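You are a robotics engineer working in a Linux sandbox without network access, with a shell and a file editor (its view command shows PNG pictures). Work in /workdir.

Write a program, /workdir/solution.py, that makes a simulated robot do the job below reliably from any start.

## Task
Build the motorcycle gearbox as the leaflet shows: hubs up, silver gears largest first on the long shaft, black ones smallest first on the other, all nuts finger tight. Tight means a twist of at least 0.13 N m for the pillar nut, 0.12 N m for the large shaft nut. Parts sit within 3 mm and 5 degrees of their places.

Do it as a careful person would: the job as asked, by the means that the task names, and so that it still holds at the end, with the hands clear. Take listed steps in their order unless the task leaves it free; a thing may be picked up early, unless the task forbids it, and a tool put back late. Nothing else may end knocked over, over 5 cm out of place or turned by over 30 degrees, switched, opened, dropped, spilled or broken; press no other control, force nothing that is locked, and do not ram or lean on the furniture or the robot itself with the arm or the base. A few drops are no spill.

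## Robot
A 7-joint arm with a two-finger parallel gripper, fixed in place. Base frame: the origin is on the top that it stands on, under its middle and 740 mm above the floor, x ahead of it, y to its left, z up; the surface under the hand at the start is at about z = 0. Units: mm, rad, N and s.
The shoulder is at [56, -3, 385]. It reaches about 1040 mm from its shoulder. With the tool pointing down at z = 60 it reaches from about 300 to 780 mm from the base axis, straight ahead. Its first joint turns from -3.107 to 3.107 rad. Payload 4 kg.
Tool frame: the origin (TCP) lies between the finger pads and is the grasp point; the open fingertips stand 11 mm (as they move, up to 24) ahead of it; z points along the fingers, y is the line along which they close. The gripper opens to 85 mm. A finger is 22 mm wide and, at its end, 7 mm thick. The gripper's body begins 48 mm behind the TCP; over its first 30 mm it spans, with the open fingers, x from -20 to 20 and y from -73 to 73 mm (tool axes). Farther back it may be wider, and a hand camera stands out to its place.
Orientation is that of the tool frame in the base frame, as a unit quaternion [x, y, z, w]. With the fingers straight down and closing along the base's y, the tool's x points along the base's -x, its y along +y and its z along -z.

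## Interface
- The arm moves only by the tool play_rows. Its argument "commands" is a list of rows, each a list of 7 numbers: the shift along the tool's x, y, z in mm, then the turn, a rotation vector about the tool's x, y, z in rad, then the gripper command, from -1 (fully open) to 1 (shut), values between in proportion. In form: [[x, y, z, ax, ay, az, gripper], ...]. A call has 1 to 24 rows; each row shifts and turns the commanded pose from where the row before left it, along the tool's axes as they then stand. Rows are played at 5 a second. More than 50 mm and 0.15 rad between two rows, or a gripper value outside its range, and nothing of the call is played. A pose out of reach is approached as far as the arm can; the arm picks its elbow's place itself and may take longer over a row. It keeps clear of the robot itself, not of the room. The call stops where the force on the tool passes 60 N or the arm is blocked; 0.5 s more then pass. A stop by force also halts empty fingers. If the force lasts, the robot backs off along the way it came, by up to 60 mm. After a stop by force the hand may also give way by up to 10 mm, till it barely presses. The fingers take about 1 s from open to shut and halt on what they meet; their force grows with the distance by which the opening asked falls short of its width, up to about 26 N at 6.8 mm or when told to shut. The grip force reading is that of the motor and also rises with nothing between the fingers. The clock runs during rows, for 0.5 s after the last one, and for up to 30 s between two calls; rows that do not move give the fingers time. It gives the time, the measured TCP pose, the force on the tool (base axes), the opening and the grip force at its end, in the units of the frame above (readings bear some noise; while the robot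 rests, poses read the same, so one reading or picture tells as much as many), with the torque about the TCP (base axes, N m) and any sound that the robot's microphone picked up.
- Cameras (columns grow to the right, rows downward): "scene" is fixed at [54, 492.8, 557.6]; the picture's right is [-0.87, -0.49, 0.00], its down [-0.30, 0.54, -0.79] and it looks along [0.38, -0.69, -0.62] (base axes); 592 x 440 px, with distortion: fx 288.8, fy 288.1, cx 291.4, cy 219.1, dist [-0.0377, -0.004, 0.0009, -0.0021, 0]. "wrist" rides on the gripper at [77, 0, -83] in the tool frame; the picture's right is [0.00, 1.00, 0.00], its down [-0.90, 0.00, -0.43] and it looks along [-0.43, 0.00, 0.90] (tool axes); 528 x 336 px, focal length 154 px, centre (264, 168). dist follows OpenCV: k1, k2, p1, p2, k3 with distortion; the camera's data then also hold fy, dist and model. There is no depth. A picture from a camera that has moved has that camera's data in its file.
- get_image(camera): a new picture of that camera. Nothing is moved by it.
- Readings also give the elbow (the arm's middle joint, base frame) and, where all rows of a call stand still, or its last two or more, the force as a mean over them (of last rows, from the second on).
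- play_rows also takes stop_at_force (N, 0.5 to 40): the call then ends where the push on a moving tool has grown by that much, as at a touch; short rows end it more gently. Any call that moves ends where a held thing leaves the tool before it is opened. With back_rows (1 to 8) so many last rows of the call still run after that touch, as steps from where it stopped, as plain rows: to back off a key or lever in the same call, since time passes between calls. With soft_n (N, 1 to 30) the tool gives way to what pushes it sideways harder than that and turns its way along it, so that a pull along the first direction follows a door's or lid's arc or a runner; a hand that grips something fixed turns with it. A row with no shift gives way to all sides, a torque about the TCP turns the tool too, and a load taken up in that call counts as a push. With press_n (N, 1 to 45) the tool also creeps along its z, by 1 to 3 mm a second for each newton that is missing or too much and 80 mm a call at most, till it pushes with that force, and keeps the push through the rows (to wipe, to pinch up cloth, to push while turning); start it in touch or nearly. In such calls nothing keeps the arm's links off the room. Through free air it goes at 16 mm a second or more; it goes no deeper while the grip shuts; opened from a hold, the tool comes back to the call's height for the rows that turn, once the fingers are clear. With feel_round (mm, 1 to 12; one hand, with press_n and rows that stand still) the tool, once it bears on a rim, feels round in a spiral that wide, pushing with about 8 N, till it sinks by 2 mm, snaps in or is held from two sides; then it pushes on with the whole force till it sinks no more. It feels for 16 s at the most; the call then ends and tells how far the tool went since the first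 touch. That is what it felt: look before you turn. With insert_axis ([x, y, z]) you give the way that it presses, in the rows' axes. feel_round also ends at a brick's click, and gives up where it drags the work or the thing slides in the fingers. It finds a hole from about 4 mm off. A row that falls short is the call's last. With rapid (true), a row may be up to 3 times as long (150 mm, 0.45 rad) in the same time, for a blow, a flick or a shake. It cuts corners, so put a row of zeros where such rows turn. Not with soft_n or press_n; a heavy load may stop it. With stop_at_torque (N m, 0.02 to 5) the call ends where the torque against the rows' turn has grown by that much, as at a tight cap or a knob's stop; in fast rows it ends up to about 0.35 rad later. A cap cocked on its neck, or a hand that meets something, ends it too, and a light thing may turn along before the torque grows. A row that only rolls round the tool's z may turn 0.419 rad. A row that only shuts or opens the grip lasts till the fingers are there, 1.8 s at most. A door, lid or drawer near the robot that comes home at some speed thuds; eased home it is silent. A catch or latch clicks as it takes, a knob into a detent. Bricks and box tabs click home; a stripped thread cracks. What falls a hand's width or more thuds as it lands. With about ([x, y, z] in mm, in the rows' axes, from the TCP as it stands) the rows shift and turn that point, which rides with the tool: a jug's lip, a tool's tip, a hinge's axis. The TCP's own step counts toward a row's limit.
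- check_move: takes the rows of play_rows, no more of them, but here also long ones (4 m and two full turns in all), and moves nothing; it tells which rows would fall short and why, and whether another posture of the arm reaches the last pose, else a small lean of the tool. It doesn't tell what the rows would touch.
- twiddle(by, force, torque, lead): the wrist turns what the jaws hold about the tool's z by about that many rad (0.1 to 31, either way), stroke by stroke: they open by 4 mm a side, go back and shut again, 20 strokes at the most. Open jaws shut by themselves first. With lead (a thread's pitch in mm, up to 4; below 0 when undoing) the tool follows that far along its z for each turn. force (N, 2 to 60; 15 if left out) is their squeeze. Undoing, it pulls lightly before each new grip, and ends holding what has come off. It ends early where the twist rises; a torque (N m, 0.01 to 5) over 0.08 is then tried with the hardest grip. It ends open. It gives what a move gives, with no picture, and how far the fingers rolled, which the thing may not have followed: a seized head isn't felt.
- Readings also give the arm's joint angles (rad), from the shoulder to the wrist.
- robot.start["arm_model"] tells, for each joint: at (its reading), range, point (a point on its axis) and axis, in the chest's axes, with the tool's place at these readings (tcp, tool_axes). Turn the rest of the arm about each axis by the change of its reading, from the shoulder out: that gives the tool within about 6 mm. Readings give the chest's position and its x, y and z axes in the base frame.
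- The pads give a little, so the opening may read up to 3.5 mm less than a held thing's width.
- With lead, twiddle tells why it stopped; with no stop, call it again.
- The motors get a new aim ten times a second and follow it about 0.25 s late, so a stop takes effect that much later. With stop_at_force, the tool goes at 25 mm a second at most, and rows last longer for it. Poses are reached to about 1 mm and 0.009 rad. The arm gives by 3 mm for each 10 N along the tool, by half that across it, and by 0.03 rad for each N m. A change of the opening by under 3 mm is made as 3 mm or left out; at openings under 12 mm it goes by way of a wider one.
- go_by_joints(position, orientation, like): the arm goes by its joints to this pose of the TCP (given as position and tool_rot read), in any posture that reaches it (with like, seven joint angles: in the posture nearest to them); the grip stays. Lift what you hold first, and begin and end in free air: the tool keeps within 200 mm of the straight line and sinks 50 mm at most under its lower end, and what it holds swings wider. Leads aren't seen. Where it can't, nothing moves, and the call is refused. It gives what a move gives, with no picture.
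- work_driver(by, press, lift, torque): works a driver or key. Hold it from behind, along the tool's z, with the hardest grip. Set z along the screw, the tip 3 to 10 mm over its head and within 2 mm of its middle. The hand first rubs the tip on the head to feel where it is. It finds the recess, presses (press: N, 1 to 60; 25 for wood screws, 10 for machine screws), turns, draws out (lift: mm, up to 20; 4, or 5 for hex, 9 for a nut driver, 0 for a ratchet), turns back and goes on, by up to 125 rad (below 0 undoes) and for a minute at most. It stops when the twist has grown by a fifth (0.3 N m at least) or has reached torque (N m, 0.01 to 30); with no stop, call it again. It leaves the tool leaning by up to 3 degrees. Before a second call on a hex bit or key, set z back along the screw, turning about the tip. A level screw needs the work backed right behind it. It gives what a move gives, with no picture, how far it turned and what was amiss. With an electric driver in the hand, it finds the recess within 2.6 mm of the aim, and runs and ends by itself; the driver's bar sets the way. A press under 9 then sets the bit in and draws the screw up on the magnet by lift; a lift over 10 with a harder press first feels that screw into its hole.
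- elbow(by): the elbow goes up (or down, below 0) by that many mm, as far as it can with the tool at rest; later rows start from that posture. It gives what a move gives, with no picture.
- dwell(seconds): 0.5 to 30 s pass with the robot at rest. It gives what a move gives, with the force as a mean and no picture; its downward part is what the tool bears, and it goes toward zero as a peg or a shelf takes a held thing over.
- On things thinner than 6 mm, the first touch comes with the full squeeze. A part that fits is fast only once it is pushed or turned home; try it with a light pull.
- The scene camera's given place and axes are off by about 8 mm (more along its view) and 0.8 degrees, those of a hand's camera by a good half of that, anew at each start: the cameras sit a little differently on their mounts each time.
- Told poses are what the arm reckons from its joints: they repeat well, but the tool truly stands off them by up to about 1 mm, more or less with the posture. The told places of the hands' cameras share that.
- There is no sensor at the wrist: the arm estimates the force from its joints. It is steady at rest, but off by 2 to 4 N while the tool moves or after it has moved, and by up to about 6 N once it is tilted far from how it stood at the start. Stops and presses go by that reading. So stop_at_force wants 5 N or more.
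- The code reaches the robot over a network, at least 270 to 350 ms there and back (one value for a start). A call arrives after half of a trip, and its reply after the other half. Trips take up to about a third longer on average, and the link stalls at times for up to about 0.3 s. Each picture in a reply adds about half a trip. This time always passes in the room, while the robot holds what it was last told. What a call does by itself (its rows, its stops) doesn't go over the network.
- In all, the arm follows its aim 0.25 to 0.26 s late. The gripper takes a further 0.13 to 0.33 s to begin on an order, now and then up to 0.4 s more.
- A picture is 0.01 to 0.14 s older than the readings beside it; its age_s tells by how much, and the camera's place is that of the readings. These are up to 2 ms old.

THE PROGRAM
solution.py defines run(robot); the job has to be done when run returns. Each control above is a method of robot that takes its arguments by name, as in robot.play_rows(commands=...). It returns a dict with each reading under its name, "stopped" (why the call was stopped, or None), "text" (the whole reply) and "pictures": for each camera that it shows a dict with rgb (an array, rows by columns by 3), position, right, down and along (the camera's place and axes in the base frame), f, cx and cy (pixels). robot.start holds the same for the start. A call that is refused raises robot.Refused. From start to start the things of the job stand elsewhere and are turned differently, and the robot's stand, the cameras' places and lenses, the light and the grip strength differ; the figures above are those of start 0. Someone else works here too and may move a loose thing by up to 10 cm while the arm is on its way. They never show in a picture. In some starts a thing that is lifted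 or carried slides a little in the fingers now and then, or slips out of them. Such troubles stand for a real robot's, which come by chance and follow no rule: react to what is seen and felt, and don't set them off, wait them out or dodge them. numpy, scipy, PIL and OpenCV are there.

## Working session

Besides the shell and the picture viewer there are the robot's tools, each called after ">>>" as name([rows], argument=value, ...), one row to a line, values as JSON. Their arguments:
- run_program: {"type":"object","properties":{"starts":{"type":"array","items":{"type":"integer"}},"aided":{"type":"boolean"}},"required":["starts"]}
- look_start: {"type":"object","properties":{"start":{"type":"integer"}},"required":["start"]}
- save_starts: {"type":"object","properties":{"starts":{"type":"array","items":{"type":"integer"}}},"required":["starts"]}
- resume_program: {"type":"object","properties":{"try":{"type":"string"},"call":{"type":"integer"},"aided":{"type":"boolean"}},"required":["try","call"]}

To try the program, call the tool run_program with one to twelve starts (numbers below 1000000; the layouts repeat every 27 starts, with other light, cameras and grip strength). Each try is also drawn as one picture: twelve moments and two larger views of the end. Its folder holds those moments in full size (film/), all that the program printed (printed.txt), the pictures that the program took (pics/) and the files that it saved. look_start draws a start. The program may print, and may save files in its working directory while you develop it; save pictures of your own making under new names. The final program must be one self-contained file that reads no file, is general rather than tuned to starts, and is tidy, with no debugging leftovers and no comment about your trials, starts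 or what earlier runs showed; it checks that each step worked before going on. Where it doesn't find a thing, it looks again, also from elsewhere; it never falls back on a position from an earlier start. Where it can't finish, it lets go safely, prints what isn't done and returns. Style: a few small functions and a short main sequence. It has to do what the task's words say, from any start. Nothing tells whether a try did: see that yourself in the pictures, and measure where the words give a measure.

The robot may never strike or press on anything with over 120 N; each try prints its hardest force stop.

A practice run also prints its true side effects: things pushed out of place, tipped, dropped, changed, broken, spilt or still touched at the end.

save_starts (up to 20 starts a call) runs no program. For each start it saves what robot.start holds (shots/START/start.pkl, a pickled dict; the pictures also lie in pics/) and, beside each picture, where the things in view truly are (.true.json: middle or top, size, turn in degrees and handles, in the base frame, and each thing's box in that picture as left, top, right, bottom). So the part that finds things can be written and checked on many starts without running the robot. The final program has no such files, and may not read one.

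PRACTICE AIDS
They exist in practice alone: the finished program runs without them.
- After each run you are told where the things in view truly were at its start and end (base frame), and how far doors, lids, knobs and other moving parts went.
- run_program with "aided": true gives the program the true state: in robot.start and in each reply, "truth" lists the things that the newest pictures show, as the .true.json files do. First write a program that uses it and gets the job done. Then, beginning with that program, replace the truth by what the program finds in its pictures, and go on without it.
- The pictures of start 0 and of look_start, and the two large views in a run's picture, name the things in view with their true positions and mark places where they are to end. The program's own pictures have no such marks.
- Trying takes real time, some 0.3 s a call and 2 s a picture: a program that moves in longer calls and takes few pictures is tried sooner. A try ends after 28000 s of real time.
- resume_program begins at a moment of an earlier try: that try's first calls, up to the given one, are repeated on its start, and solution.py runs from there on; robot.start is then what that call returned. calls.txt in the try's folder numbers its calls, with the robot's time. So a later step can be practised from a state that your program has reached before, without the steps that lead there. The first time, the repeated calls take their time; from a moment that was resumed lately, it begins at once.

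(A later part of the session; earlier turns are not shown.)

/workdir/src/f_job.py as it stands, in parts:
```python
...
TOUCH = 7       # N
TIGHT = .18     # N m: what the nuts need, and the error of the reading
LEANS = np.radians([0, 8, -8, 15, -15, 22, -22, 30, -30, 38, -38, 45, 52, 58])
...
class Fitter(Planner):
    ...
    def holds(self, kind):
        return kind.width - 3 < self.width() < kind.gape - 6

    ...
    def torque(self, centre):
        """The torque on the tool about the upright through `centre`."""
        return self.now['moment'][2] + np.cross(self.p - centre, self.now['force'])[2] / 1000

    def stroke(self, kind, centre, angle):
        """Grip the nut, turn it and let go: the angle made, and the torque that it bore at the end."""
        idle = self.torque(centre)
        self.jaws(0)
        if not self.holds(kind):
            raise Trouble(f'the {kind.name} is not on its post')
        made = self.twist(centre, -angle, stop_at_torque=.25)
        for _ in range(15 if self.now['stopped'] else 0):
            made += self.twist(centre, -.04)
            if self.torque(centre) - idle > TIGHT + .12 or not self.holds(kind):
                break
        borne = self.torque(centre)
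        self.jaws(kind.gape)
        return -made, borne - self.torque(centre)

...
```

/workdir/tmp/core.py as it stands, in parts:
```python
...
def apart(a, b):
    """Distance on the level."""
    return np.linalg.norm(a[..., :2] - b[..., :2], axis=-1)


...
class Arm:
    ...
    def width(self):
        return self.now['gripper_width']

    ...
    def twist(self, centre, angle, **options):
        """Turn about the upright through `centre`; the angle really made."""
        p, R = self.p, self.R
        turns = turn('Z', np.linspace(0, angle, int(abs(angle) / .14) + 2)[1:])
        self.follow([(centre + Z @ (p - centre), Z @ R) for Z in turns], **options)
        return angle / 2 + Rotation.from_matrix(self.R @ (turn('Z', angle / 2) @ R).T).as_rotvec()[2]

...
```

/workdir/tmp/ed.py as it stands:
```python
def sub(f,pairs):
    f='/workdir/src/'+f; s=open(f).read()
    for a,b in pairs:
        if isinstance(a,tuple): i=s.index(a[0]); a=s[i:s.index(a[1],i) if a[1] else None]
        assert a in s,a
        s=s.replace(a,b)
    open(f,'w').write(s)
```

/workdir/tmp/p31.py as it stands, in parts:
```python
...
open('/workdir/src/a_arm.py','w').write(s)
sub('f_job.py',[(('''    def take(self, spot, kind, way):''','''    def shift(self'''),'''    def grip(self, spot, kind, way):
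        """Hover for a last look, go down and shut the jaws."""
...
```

```bash
cd /workdir; f=runs/042_start409/log.txt; sed -n '905,1066p' $f | sed -E 's/stopped in row ([0-9]+): (.{40}).*/S\1 \2/; s/\{.stop_at_torque.: 0.25\}/T/; s/ q3=[-0-9.]+//' | cut -c1-140
```

```text
    . 733 1r  p=[333.3 -21.  134.5] F=[ 1.6  0.  -0.5] Mz=0.32 w=19.6 
    . 734 1r  p=[333.5 -20.9 134.5] F=[ 1.3 -0.5 -0.2] Mz=0.46 w=19.6 
    . 735 1r  p=[332.8 -20.6 134.5] F=[ 1.  -0.6  0.5] Mz=0.29 w=28.9 
   stroke -> 0.52 0.17
   . 736 5r  p=[332.1 -22.1 135.3] F=[ 2.5 -0.4  1.6] Mz=0.26 w=28.9 
    . 737 1r  p=[331.9 -21.9 135.3] F=[2.4 0.1 1.1] Mz=0.21 w=17.8 
    . 738 23r T p=[331.8 -22.  135.5] F=[ 0.9 -1.  -1.2] Mz=0.03 w=17.8 
    . 739 1r  p=[331.8 -22.1 135.4] F=[ 0.4 -0.9 -1. ] Mz=0.14 w=28.9 
   stroke -> 3.14 -0.11
   . 740 24r  p=[332.3 -21.6 135.4] F=[ 1.3 -1.1  0.1] Mz=0.14 w=28.9 
   . 741 1r  p=[332.3 -21.8 135.3] F=[ 1.5 -0.3  0.2] Mz=0.15 w=28.9 
    . 742 1r  p=[332.1 -21.7 135.3] F=[0.7 0.2 0.4] Mz=0.06 w=17.8 
    . 743 23r T p=[332.3 -21.4 135.3] F=[1.8 0.  0.2] Mz=0.22 w=18.9 S3 the torque grew by the amount asked; the
    . 744 1r  p=[332.2 -21.4 135.3] F=[ 2.2 -0.1 -0.4] Mz=0.29 w=18.9 
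    . 745 1r  p=[332.3 -21.4 135.3] F=[ 0.7 -0.3 -1.9] Mz=0.29 w=19.2 
    . 746 1r  p=[332.3 -21.4 135.3] F=[ 0.9 -1.8  0.1] Mz=0.13 w=19.2 
    . 747 1r  p=[332.5 -21.3 135.3] F=[ 2.2 -1.4 -1.4] Mz=0.13 w=19.2 
    . 748 1r  p=[332.4 -21.3 135.2] F=[ 2.2 -2.2 -0.5] Mz=0.18 w=19.6 
    . 749 1r  p=[332.5 -21.3 135.2] F=[ 0.4  0.7 -1.1] Mz=0.15 w=19.6 
    . 750 1r  p=[332.4 -21.4 135.2] F=[ 0.5 -0.2 -1.4] Mz=0.18 w=19.6 
    . 751 1r  p=[332.6 -21.3 135.2] F=[ 1.6 -0.9  0.6] Mz=0.16 w=19.6 
    . 752 1r  p=[332.7 -21.3 135.2] F=[ 1.9 -0.5  0. ] Mz=0.15 w=19.6 
    . 753 1r  p=[332.7 -21.3 135.2] F=[ 1.6 -1.3 -0.3] Mz=0.12 w=19.6 
    . 754 1r  p=[332.7 -21.4 135.2] F=[ 1.5 -0.8 -0.5] Mz=0.0 w=19.6 
    . 755 1r  p=[332.7 -21.2 135.2] F=[ 2.4  0.2 -1.4] Mz=-0.1 w=19.2 
    . 756 1r  p=[332.7 -21.3 135.2] F=[1.8 0.5 0.2] Mz=0.04 w=19.2 
    . 757 1r  p=[332.7 -21.3 135.2] F=[ 1.1 -1.7 -0.2] Mz=0.02 w=19.2 
    . 758 1r  p=[332.8 -21.3 135.2] F=[ 0.6 -0.8  0.4] Mz=0.07 w=18.9 
    . 759 1r  p=[332.7 -21.3 135.1] F=[ 0.4 -0.6  0.4] Mz=0.1 w=28.9 
   stroke -> 0.89 -0.03
   . 760 7r  p=[332.1 -21.8 135. ] F=[ 2.  -1.7 -0.3] Mz=0.2 w=28.9 
    . 761 1r  p=[331.9 -21.7 135.1] F=[ 1.2 -0.6  0. ] Mz=0.07 w=17.8 
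    . 762 23r T p=[332.1 -21.6 135. ] F=[ 1.6 -1.6 -0.5] Mz=0.23 w=17.8 S3 the torque grew by the amount asked; the
    . 763 1r  p=[332.  -21.6 135. ] F=[-0.4  0.  -0.7] Mz=0.25 w=18.1 
    . 764 1r  p=[332.  -21.6 135. ] F=[ 1.3 -0.9 -0.5] Mz=0.18 w=18.1 
    . 765 1r  p=[332.  -21.6 135. ] F=[ 2.3 -0.3  0.6] Mz=0.31 w=18.5 
    . 766 1r  p=[332.  -21.5 135. ] F=[ 0.5 -1.3 -0.3] Mz=0.36 w=18.9 
    . 767 1r  p=[332.  -21.5 135. ] F=[-0.8 -0.1 -0.9] Mz=0.39 w=18.9 
    . 768 1r  p=[332.  -21.5 134.9] F=[ 1.4 -0.5  0.6] Mz=0.4 w=19.2 
    . 769 1r  p=[332.1 -21.5 134.9] F=[ 1.7 -0.8 -2.3] Mz=0.38 w=19.2 
    . 770 1r  p=[332.1 -21.5 134.9] F=[ 0.5 -1.1 -1.1] Mz=0.36 w=19.2 
    . 771 1r  p=[332.2 -21.4 134.9] F=[ 1.9 -0.3 -0.6] Mz=0.28 w=19.6 
    . 772 1r  p=[332.1 -21.5 134.9] F=[ 1.9 -0.3  0.6] Mz=0.38 w=19.6 
    . 773 1r  p=[332.1 -21.4 134.9] F=[ 1.1  0.1 -0.4] Mz=0.36 w=19.6 
    . 774 1r  p=[332.1 -21.4 134.8] F=[0.9 0.  0.2] Mz=0.33 w=19.6 
    . 775 1r  p=[332.2 -21.4 134.8] F=[ 1.1 -0.3  0. ] Mz=0.25 w=19.6 
    . 776 1r  p=[332.2 -21.4 134.8] F=[ 0.7 -1.1  1.4] Mz=0.07 w=19.6 
    . 777 1r  p=[332.2 -21.4 134.8] F=[-0.2 -0.4  0. ] Mz=0.27 w=19.6 
    . 778 1r  p=[332.2 -21.4 134.8] F=[-0.3 -0.4 -0.2] Mz=0.24 w=28.5 
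   stroke -> 0.75 0.03
   . 779 6r  p=[332.4 -22.2 134.9] F=[0.5 0.5 0.4] Mz=0.19 w=28.5 
    . 780 1r  p=[332.2 -21.9 134.9] F=[-0.1  1.2  1.3] Mz=0.09 w=17.8 
    . 781 23r T p=[332.3 -21.7 134.9] F=[ 2.  -0.3 -1.4] Mz=0.1 w=17.8 S3 the torque grew by the amount asked; the
    . 782 1r  p=[332.2 -21.7 134.9] F=[ 1.4 -1.1 -1.9] Mz=0.23 w=18.1 
    . 783 1r  p=[332.3 -21.7 134.8] F=[ 0.3 -0.5  0.5] Mz=0.3 w=18.5 
    . 784 1r  p=[332.3 -21.7 134.8] F=[ 0.4  0.7 -0.3] Mz=0.23 w=18.5 
    . 785 1r  p=[332.3 -21.7 134.8] F=[-0.2 -1.2 -0.6] Mz=0.23 w=18.9 
    . 786 1r  p=[332.3 -21.6 134.5] F=[ 0.1 -0.6  0.4] Mz=0.24 w=18.9 
    . 787 1r  p=[332.3 -21.6 134.5] F=[ 0.5 -0.9 -1. ] Mz=0.31 w=19.2 
    . 788 1r  p=[332.3 -21.6 134.4] F=[1.8 0.  1.4] Mz=0.34 w=19.2 
    . 789 1r  p=[332.2 -21.6 134.4] F=[ 2.9 -0.5 -0.1] Mz=0.28 w=19.6 
    . 790 1r  p=[332.3 -21.6 134.4] F=[ 0.6  0.  -1.2] Mz=0.28 w=19.6 
    . 791 1r  p=[332.3 -21.6 134.4] F=[ 0.2 -1.3 -0.9] Mz=0.19 w=19.6 
    . 792 1r  p=[332.4 -21.6 134.4] F=[ 1.7  0.4 -1. ] Mz=0.16 w=19.6 
    . 793 1r  p=[332.3 -21.5 134.4] F=[0.6 0.9 1. ] Mz=0.28 w=19.6 
    . 794 1r  p=[332.4 -21.5 134.4] F=[ 0.9 -1.1 -0.6] Mz=0.23 w=19.6 
    . 795 1r  p=[332.4 -21.5 134.3] F=[ 2.4 -0.1 -0.7] Mz=0.08 w=19.6 
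    . 796 1r  p=[332.4 -21.5 134.3] F=[ 0.9 -0.5  0.2] Mz=0.09 w=19.2 
    . 797 1r  p=[332.4 -21.5 134.3] F=[ 0.8 -0.6  0.2] Mz=0.07 w=29.6 
   stroke -> 0.79 0.02
   . 798 7r  p=[332.6 -22.1 134.4] F=[1.1 0.  1.2] Mz=0.06 w=29.6 
    . 799 1r  p=[332.2 -21.7 134.3] F=[0.5 1.3 0.8] Mz=0.03 w=18.1 
    . 800 23r T p=[332.4 -21.6 134.3] F=[2.1 1.2 0.7] Mz=0.37 w=18.9 S4 the torque grew by the amount asked; the
    . 801 1r  p=[332.3 -21.6 134.3] F=[ 1.1 -1.5 -0.2] Mz=0.48 w=18.9 
    . 802 1r  p=[332.3 -21.6 134.2] F=[ 1.3 -1.8 -0.6] Mz=0.29 w=28.9 
   stroke -> 0.36 0.19
   . 803 3r  p=[332.3 -21.6 135.4] F=[ 0.5  0.  -1.6] Mz=0.26 w=28.9 
    . 804 1r  p=[332.1 -21.7 135.3] F=[ 0.7  0.3 -0.9] Mz=0.16 w=18.1 
    . 805 23r T p=[332.2 -21.5 135.3] F=[ 0.6 -0.5  0.4] Mz=0.13 w=17.8 S3 the torque grew by the amount asked; the
    . 806 1r  p=[332.2 -21.5 135.3] F=[0.6 0.4 0.2] Mz=0.29 w=18.1 
    . 807 1r  p=[332.2 -21.5 135.3] F=[ 1.1 -0.2  0.6] Mz=0.24 w=18.5 
    . 808 1r  p=[332.3 -21.5 135.2] F=[ 0.7 -0.4 -0.2] Mz=0.15 w=18.5 
    . 809 1r  p=[332.3 -21.5 135.2] F=[0.9 0.3 0.5] Mz=0.24 w=18.9 
    . 810 1r  p=[332.3 -21.5 135.2] F=[1.6 0.4 0.3] Mz=0.07 w=18.9 
    . 811 1r  p=[332.3 -21.5 135.2] F=[0.5 0.3 0. ] Mz=0.17 w=19.2 
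    . 812 1r  p=[332.4 -21.4 135.2] F=[ 1.3  0.3 -1.6] Mz=0.19 w=19.2 
    . 813 1r  p=[332.4 -21.4 135.1] F=[0. 0. 1.] Mz=0.1 w=19.6 
    . 814 1r  p=[332.3 -21.5 135.1] F=[ 0.5 -2.   0.1] Mz=0.06 w=19.6 
    . 815 1r  p=[332.4 -21.5 135.1] F=[ 0.2  0.7 -0.3] Mz=0.15 w=19.6 
    . 816 1r  p=[332.5 -21.4 135.1] F=[0.6 0.  0.1] Mz=0.07 w=19.6 
    . 817 1r  p=[332.6 -21.4 135.1] F=[ 1.8 -0.2 -0.9] Mz=0.06 w=19.6 
    . 818 1r  p=[332.5 -21.5 135.1] F=[-0.5 -0.5  1.7] Mz=0.09 w=19.6 
    . 819 1r  p=[332.6 -21.5 135. ] F=[ 1.9 -0.4 -0.3] Mz=0.08 w=19.6 
    . 820 1r  p=[332.6 -21.5 135. ] F=[ 1.1 -0.5  1.2] Mz=0.05 w=19.2 
    . 821 1r  p=[332.6 -21.5 135. ] F=[1.7 0.6 0.3] Mz=0.11 w=29.6 
   stroke -> 0.80 -0.06
   . 822 7r  p=[332.1 -21.8 135.1] F=[ 1.3 -0.2 -1.2] Mz=0.07 w=29.6 
    . 823 1r  p=[332.  -21.7 135. ] F=[ 2.2  0.6 -0.4] Mz=-0.01 w=18.1 
    . 824 23r T p=[332.  -21.6 135. ] F=[-0.1 -1.6 -1.4] Mz=0.32 w=17.0 S3 the torque grew by the amount asked; the
    . 825 1r  p=[332.1 -21.6 135. ] F=[ 1.7 -0.1 -0.7] Mz=0.37 w=17.8 
    . 826 1r  p=[332.  -21.6 135. ] F=[1.5 0.2 0. ] Mz=0.24 w=18.1 
    . 827 1r  p=[332.1 -21.6 135. ] F=[1.2 0.6 0. ] Mz=0.25 w=18.5 
    . 828 1r  p=[332.1 -21.5 134.9] F=[0.2 0.2 0. ] Mz=0.33 w=18.5 
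    . 829 1r  p=[332.2 -21.5 134.9] F=[ 2.  -1.4 -0.8] Mz=0.27 w=18.9 
    . 830 1r  p=[332.2 -21.5 134.9] F=[1.1 0.9 1.2] Mz=0.23 w=18.9 
    . 831 1r  p=[332.2 -21.5 134.9] F=[ 1.6 -0.7  0. ] Mz=0.38 w=19.2 
    . 832 1r  p=[332.2 -21.5 134.8] F=[ 2.  -0.6  0.3] Mz=0.18 w=29.2 
   stroke -> 0.45 0.20
   . 833 4r  p=[332.3 -22.  135. ] F=[ 1.4  0.7 -0.8] Mz=0.24 w=29.2 
    . 834 1r  p=[332.1 -21.6 134.9] F=[0.1 1.2 0. ] Mz=0.13 w=18.1 
    . 835 23r T p=[332.1 -21.6 135.1] F=[ 0.8 -0.8  1. ] Mz=-0.08 w=18.1 
    . 836 1r  p=[332.1 -21.6 135.1] F=[1.2 0.5 1.7] Mz=0.04 w=29.2 
   stroke -> 3.14 -0.12
   . 837 24r  p=[332.5 -21.7 135.2] F=[ 0.9 -0.5  1.3] Mz=0.02 w=29.2 
   . 838 1r  p=[332.6 -21.5 135.2] F=[ 1.2 -0.3  0.2] Mz=0.1 w=29.2 
    . 839 1r  p=[332.3 -21.4 135.1] F=[0.6 0.5 1.3] Mz=0.01 w=18.1 
    . 840 23r T p=[332.6 -21.2 135.1] F=[0.8 0.6 0. ] Mz=0.1 w=18.1 S4 the torque grew by the amount asked; the
    . 841 1r  p=[332.6 -21.3 135.1] F=[ 2.4 -1.3  0.5] Mz=0.27 w=18.1 
    . 842 1r  p=[332.5 -21.3 135.1] F=[ 2.6 -0.1  0.3] Mz=0.25 w=18.5 
    . 843 1r  p=[332.6 -21.3 135. ] F=[ 2.6 -0.3  0.3] Mz=0.19 w=18.9 
    . 844 1r  p=[332.7 -21.3 135. ] F=[ 1.1 -1.6  0.2] Mz=0.24 w=18.9 
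    . 845 1r  p=[332.7 -21.2 135. ] F=[ 0.7 -0.9 -0.2] Mz=0.13 w=19.2 
    . 846 1r  p=[332.7 -21.3 135. ] F=[ 1.4 -1.2 -0.1] Mz=0.36 w=19.2 
    . 847 1r  p=[332.8 -21.2 135. ] F=[1.6 0.5 0.2] Mz=0.35 w=19.2 
    . 848 1r  p=[332.8 -21.3 134.9] F=[1.1 0.7 0.1] Mz=0.24 w=19.6 
    . 849 1r  p=[332.8 -21.3 134.9] F=[-0.9 -0.5  0.4] Mz=0.27 w=19.6 
    . 850 1r  p=[332.8 -21.3 134.9] F=[ 0.6 -1.7 -1. ] Mz=0.33 w=19.6 
    . 851 1r  p=[332.9 -21.3 134.9] F=[ 0.1  0.3 -1.2] Mz=0.23 w=19.6 
    . 852 1r  p=[333.  -21.3 134.9] F=[ 1.3 -0.3  0.2] Mz=0.26 w=19.6 
    . 853 1r  p=[333.  -21.3 134.9] F=[ 1.1 -0.9 -1. ] Mz=0.2 w=19.6 
    . 854 1r  p=[332.7 -21.4 134.9] F=[ 2.4 -1.8 -0.2] Mz=0.17 w=19.6 
    . 855 1r  p=[332.6 -21.4 134.9] F=[ 1.1 -0.7 -0.4] Mz=0.16 w=19.2 
    . 856 1r  p=[332.6 -21.4 134.8] F=[ 1.2 -1.  -0.9] Mz=0.14 w=29.6 
   stroke -> 0.84 0.02
   . 857 7r  p=[331.9 -21.7 135.2] F=[-0.2 -0.1 -0.7] Mz=0.13 w=29.6 
    . 858 1r  p=[332.  -21.7 135.1] F=[-0.2 -0.7 -0.6] Mz=0.07 w=18.5 
    . 859 23r T p=[332.2 -21.4 134.9] F=[ 2.  -0.7 -0.2] Mz=0.21 w=19.2 S5 the torque grew by the amount asked; the
    . 860 1r  p=[332.2 -21.4 134.9] F=[ 1.  -0.3  0.2] Mz=0.31 w=19.6 
    . 861 1r  p=[332.3 -21.4 134.9] F=[ 1.2 -0.7 -0.6] Mz=0.34 w=19.6 
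    . 862 1r  p=[332.3 -21.4 134.9] F=[ 1.2 -0.4 -0.2] Mz=0.35 w=19.6 
    . 863 1r  p=[332.3 -21.4 134.9] F=[ 0.1  0.1 -0.7] Mz=0.32 w=19.6 
    . 864 1r  p=[332.3 -21.4 134.9] F=[ 1.1  0.8 -1.3] Mz=0.24 w=19.6 
    . 865 1r  p=[332.4 -21.4 134.8] F=[ 1.4 -0.2 -0.8] Mz=0.18 w=19.6 
    . 866 1r  p=[332.3 -21.5 134.7] F=[0.9 0.1 0.1] Mz=0.15 w=19.6 
    . 867 1r  p=[332.3 -21.5 134.7] F=[ 0.8 -0.4 -0.1] Mz=0.21 w=19.2 
    . 868 1r  p=[332.3 -21.5 134.7] F=[ 0.1 -0.4 -1.6] Mz=0.13 w=19.2 
    . 869 1r  p=[332.3 -21.6 134.7] F=[ 0.8  0.4 -0.9] Mz=0.11 w=18.9 
    . 870 1r  p=[332.4 -21.6 134.7] F=[1.6 0.  0.8] Mz=0.14 w=18.9 
    . 871 1r  p=[332.5 -21.6 134.7] F=[ 1.4 -0.9  0.1] Mz=0.02 w=18.5 
    . 872 1r  p=[332.5 -21.5 134.7] F=[ 0.6 -1.7 -0.2] Mz=0.02 w=18.5 
    . 873 1r  p=[332.5 -21.6 134.7] F=[1.2 0.4 0.2] Mz=-0.04 w=18.1 
    . 874 1r  p=[332.5 -21.6 134.7] F=[ 2.  -1.5  0.1] Mz=-0.18 w=17.8 
    . 875 1r  p=[332.5 -21.6 134.6] F=[ 1.4 -0.1  0.4] Mz=0.0 w=28.9 
   stroke -> 1.13 -0.18
   . 876 9r  p=[332.2 -22.2 134.6] F=[ 1.6 -0.1  0.1] Mz=0.17 w=28.9 
    . 877 1r  p=[332.1 -21.9 134.6] F=[1.4 2.  0.1] Mz=0.07 w=18.1 
    . 878 23r T p=[332.6 -21.3 134.6] F=[2.1 0.1 0.1] Mz=0.46 w=18.5 S4 the torque grew by the amount asked; the
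    . 879 1r  p=[332.6 -21.4 134.5] F=[ 1.4 -0.6  1.2] Mz=0.39 w=18.5 
    . 880 1r  p=[332.5 -21.4 134.5] F=[ 1.6 -0.3 -0.1] Mz=0.49 w=18.9 
    . 881 1r  p=[332.5 -21.4 134.5] F=[ 1.9 -0.6  0. ] Mz=0.31 w=28.9 
   stroke -> 0.38 0.18
 DONE pillar nut@-70 []
```

```bash
cd /workdir; python - <<'E'
import glob,re
import numpy as np
free=[]
for f in sorted(glob.glob('runs/03[125]_start*/log.txt'))+['runs/042_start409/log.txt']:
    out=[];cur=None
    for l in open(f):
        m=re.match(r'\s*screw (.*?)@',l)
        if m: cur=[]; out.append((m.group(1),cur))
        m=re.match(r'\s*stroke -> (\S+) (\S+)',l)
        if m: cur.append((float(m.group(1)),float(m.group(2))))
    s=''
    for k,c in out:
        a=np.array(c); 
        if not len(a): continue
        cum=np.cumsum(a[:,0]); i=np.flatnonzero((a[:,1]>.15)&(cum>25))
        free+=list(a[cum<28,1])
        if k=='pillar nut' and len(i): s+=f' | {cum[i[0]]:.0f}: '+' '.join(f'{t:.2f}'.replace('0.','.') for t in a[i[0]:,1])
    print(f[5:17],s)
free=np.array(free); print(len(free),free.mean(),free.std(),np.sort(free)[-12:])
E
```

```text
031_start309  | 38: .48 .30 | 38: .40 .30
031_start310  | 38: .38 .42 | 38: .26 .27
031_start311  | 38: .26 .50 | 29: .17 .02 .05 .26 .32
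031_start312  | 39: .19 .29 | 39: .20 .03 .10 .23
031_start313  | 38: .18 .26 .56 | 38: .38 .28
031_start314  | 39: .46 .42 | 38: .31 .29
031_start315  | 38: .38 .21 | 39: .50 .52
031_start316  | 28: .20 .05 -.00 -.02 .02 .04 .16 -.10 .05 .27 .16 .42 | 38: .25 -.05 .27
031_start317  | 39: .38 .22 | 39: .26 .37
031_start319  | 39: .35 .45 | 38: .36 -.22 .32
031_start320  | 38: .49 .50 | 25: .17 .02 .01 .00 .01 .19 .48
031_start323 
032_start324  | 38: .39 .21 | 38: .18 .18 .23 .28
032_start325  | 39: .18 .27 | 38: .30 .34
032_start326  | 38: .30 .04 .00 .09 -.00 .15 .18 .18 .10 .07 -.06 .03 .05 .30 .16 .20 | 39: .26 .20
032_start327  | 38: .27 .17 .19 | 38: .30 -.11 .38
032_start328  | 39: .30 .09 .39 | 35: .16 .38 .40
032_start329  | 38: .23 .62 | 39: .30 .35
032_start330  | 39: .16 .20 -.07 .26 | 42: .24 .17 -.00 .11 .21
032_start331  | 40: .40 .51 | 38: .31 .26
032_start332  | 41: .38 .32 | 38: .31 .30
032_start333  | 38: .29 .47 | 40: .42 .53
032_start334  | 40: .23 .01 .00 .00 .33 | 46: .24 .21
032_start335  | 38: .19 .04 .22 | 38: .18 .19
035_start363  | 37: .25 .34 .42 | 38: .28 .44 .44
035_start364  | 38: .20 .32 .43 | 38: .28 .43 .27
035_start365  | 38: .16 .29 .41 .54 | 38: .28 .47 .58
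035_start366  | 39: .16 .38 .26 .40 | 38: .16 .08 .30 -.05 .40 .40
035_start367  | 38: .39 .35 .42 | 39: .37 .33 .42
035_start368 
035_start369  | 37: .27 .22 .43 | 39: .35 .26 .19
035_start370  | 40: .34 .43 -.18 .36 | 37: .32 .54 .40
035_start371  | 39: .43 .48 .45 | 38: .31 .37 .41
035_start373  | 50: .33 .38 .22 | 38: .32 .29 .34
035_start374  | 37: .18 .56 .32 .38 | 38: .30 .35 .44
035_start375  | 39: .28 .32 .30 | 38: .42 .39 .33
042_start409  | 39: .22 -.05 -.00 .22 -.07 .06 .38 | 43: .17 -.11 -.03 .03 .02 .19 -.06 .20 -.12 .02 -.18 .18
1121 0.0204371097234612 0.05864881965220816 [0.2  0.21 0.21 0.21 0.22 0.22 0.22 0.23 0.24 0.27 0.29 0.32]
```

```bash
cd /workdir; python - <<'E'
import glob,re
import numpy as np
rows=[]
for f in sorted(glob.glob('runs/03[25]_start*/log.txt'))+['runs/042_start409/log.txt']:
    seq=[];cum=0;kind=None
    for l in open(f):
        m=re.match(r'\s*screw (.*?)@',l)
        if m: kind=m.group(1); cum=0; seq=[]
        m=re.search(r'Mz=(\S+) w=(\S+)',l)
        if m and kind: seq.append((float(m.group(1)),float(m.group(2)),'stop_at_torque' in l,'stopped' in l))
        m=re.match(r'\s*stroke -> (\S+) (\S+)',l)
        if m:
            cum+=float(m.group(1)); i=[j for j,s in enumerate(seq) if s[2]]
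            if i and seq[i[-1]][3] and cum>(37 if kind=='pillar nut' else 33):
                ws=[s[1] for s in seq[i[0]-1:-1]]
                rows.append((kind,f[5:17],ws[-1]-min(ws),float(m.group(2)),ws))
            seq=[]
for kind in 'pillar nut','large shaft nut':
    r=[x for x in rows if x[0]==kind]
    for lo,hi in (0,.2),(.2,.6),(.6,1),(1,1.4),(1.4,2),(2,4):
        t=np.array([x[3] for x in r if lo<=x[2]<hi and x[4][-1]>=max(x[4][1:])-.05])
        if len(t): print(kind,lo,hi,len(t),np.percentile(t,[0,10,50,90]).round(2))
for x in rows:
    if x[0]=='pillar nut' and x[1] in('032_start326','032_start330','032_start324','035_start366','032_start335'): print(x[1],x[3],x[4])
E
```

```text
pillar nut 0 0.2 37 [0.   0.08 0.34 0.48]
pillar nut 0.2 0.6 43 [0.12 0.25 0.33 0.47]
pillar nut 0.6 1 19 [0.16 0.18 0.3  0.4 ]
pillar nut 1 1.4 6 [0.18 0.2  0.22 0.4 ]
pillar nut 1.4 2 5 [-0.01 -0.01  0.03  0.21]
pillar nut 2 4 10 [0.   0.04 0.08 0.24]
large shaft nut 0 0.2 24 [0.02 0.06 0.44 0.69]
large shaft nut 0.2 0.6 21 [0.25 0.34 0.47 0.6 ]
large shaft nut 0.6 1 13 [0.24 0.3  0.57 0.71]
large shaft nut 1 1.4 1 [0.33 0.33 0.33 0.33]
large shaft nut 1.4 2 1 [0.32 0.32 0.32 0.32]
032_start324 0.39 [16.8, 16.8, 17.1, 17.1, 17.5]
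032_start324 0.18 [16.8, 16.8, 16.8, 16.8, 16.8, 17.1, 17.1, 17.1, 17.1, 17.1, 17.1]
032_start324 0.18 [17.1, 17.5, 17.8, 18.5, 18.5]
032_start324 0.23 [17.5, 18.5, 18.5, 18.9, 18.9, 19.2, 19.2]
032_start324 0.28 [17.5, 17.1, 17.5]
032_start326 0.3 [16.8, 17.2, 17.2, 17.2]
032_start326 0.04 [19.6, 17.6, 18.0, 18.4, 18.4, 18.8, 18.8, 19.2, 19.2, 19.2, 19.6, 19.6, 19.6, 19.6, 19.6, 19.6, 19.6]
032_start326 0.0 [19.2, 17.6, 18.0, 18.4, 18.4, 18.8, 18.8, 19.2, 19.2, 19.2, 19.6, 19.6, 19.6, 19.6, 19.6, 19.6, 19.2]
032_start326 0.09 [19.2, 17.6, 17.6, 18.0, 18.4, 18.4, 18.8, 18.8, 19.2, 19.2, 19.6, 19.6, 19.6, 19.6, 19.6, 19.6, 19.6]
032_start326 -0.0 [19.2, 18.0, 18.0, 18.4, 18.8, 18.8, 19.2, 19.2, 19.2, 19.6, 19.6, 19.6, 19.6, 19.6, 19.6, 19.6, 19.2]
032_start326 0.1 [19.2, 17.6, 18.0, 18.4, 18.4, 18.8, 18.8, 19.2, 19.2, 19.6, 19.6, 19.6, 19.6, 19.6, 19.6, 19.6, 19.2]
032_start326 0.07 [19.2, 17.6, 17.6, 18.0, 18.4, 18.4, 18.8, 19.2, 19.2, 19.2, 19.6, 19.6, 19.6, 19.6, 19.6, 19.6, 19.6]
032_start326 -0.06 [18.8, 19.6, 19.6, 19.6, 19.6, 19.6, 19.6, 19.2, 19.2, 19.2, 18.8, 18.8, 18.4, 18.0, 18.0, 17.6, 17.2]
032_start326 0.03 [18.8, 18.0, 18.0, 18.4, 18.8, 18.8, 19.2, 19.2, 19.2, 19.6, 19.6, 19.6, 19.6, 19.6, 19.6, 19.6, 19.2]
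032_start326 0.05 [18.8, 17.6, 18.0, 18.0, 18.4, 18.8, 18.8, 19.2, 19.2, 19.2, 19.6, 19.6, 19.6, 19.6, 19.6, 19.6, 19.2]
032_start326 0.3 [18.8, 17.2, 17.6]
032_start326 0.26 [16.8, 17.2, 17.2, 17.2, 17.2]
032_start330 0.16 [17.3, 18.0, 18.0]
032_start330 -0.07 [18.7, 18.7, 19.1, 19.1, 19.1, 19.4, 19.4, 19.4, 19.4, 19.4, 19.4, 19.1, 19.1, 19.1, 18.7, 18.7, 18.4]
032_start330 -0.01 [18.0, 17.6, 17.6, 18.0, 18.4, 18.4, 18.7, 18.7, 19.1, 19.1, 19.1, 19.4, 19.4, 19.4, 19.4, 19.4, 19.4]
032_start330 0.24 [18.4, 18.0, 18.4, 18.4, 18.7]
032_start330 0.17 [18.4, 18.7, 18.7, 19.1, 19.1]
032_start330 -0.0 [18.4, 17.3, 17.6, 18.0, 18.0, 18.4, 18.7, 18.7, 19.1, 19.1, 19.1, 19.4, 19.4, 19.4, 19.4, 19.4, 19.4]
032_start330 0.21 [18.4, 17.6, 18.0, 18.4, 18.4, 18.7]
032_start335 0.04 [19.2, 18.0, 18.0, 18.4, 18.8, 18.8, 19.2, 19.2, 19.2, 19.6, 19.6, 19.6, 19.6, 19.6, 19.6, 19.6, 19.2]
035_start366 0.16 [16.6, 16.6, 16.6]
035_start366 0.38 [19.6, 16.6, 17.0, 17.8]
035_start366 0.4 [19.2, 17.8, 17.8, 18.1]
035_start366 0.08 [16.6, 16.6, 16.6]
035_start366 0.3 [18.5, 16.6, 17.0, 17.0]
035_start366 -0.05 [19.2, 18.9, 19.2, 19.2, 19.2, 19.6, 19.6, 19.6, 19.6, 19.6, 19.6, 19.2, 19.2, 19.2, 18.9, 18.9, 18.5]
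035_start366 0.4 [19.6, 17.0, 17.8]
035_start366 0.4 [19.6, 17.0, 17.0]
```

```bash
cd /workdir/tmp; python - <<'E'
from ed import sub
sub('f_job.py',[('''        """Grip the nut, turn it and let go: the angle made, and the torque that it bore at the end."""
''','''        """Grip the nut, turn it and let go: the angle made, and the torque that it bore at the end.
        Where it resists, creep on until the torque is ample or its corners begin to pry the jaws apart."""
'''),
('''        made = self.twist(centre, -angle, stop_at_torque=.25)
        for _ in range(15 if self.now['stopped'] else 0):
            made += self.twist(centre, -.04)
            if self.torque(centre) - idle > TIGHT + .12 or not self.holds(kind):
                break
''','''        narrowest = self.width()
        made = self.twist(centre, -angle, stop_at_torque=.25)
        for _ in range(15 if self.now['stopped'] else 0):
            narrowest = min(narrowest, self.width())
            made += self.twist(centre, -.04)
            if self.torque(centre) - idle > .3 or self.width() > narrowest + .6 or not self.holds(kind):
                break
'''),
("TIGHT = .18 ","TIGHT = .17 ")])
E
cd /workdir; tmp/build.sh; for d in runs/*; do n=${d##*start}; m=$((n%27)); if [ $m = 21 -o $m = 25 ]; then echo $d $m $(tail -n1 $d/printed.txt | cut -c1-120); fi; done; grep -n "PLATE\|from_plate\|^STAND" -A2 src/d_space.py | head -40
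```

```text
1340 solution.py
runs/022_start156 21 Stopped: the large black gear does not go down to its seat. Not done: large black gear, smallest silver gear, largest bl
runs/026_start241 25 Stopped: the large black gear does not go down to its seat. Not done: large black gear, smallest silver gear, largest bl
runs/027_start264 21 Stopped: the bearing bridge does not go down to its seat. Not done: bearing bridge, shaft bearing, shaft bearing, pillar
runs/033_start318 21 Stopped: the robot's own stand leaves no room for the large black gear on its shaft. Not done: large black gear, smalles
runs/033_start322 25 Stopped: the robot's own stand leaves no room for the large black gear on its shaft. Not done: large black gear, smalles
runs/034_start25 25
runs/036_start399 21 Stopped: the robot's own stand leaves no room for the large black gear on its shaft. Not done: large black gear, smalles
runs/036_start403 25 Stopped: the robot's own stand leaves no room for the large black gear on its shaft. Not done: large black gear, smalles
runs/037_start399 21 Stopped: the robot's own stand leaves no room for the large black gear on its shaft. Not done: large black gear, smalles
55:PLATE = np.array([[-87, -130], [122, 215]])     # the corners of the raised plate that bears the arm
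56:STAND = np.array(column(-55, 165, 100, 1000, 35) + column(60, 0, 100, 440, 55) + slab(PLATE[0] - 8, PLATE[1] + 8, 108, 10)
57-                 + [(x, y, 30, 30) for x, y, _ in 95 * COMPASS])
58-
--
60:def from_plate(point):
61:    return apart(point, point[:2].clip(*PLATE))
62-
63-tail: cannot open 'runs/034_start25/printed.txt' for reading: No such file or directory
```

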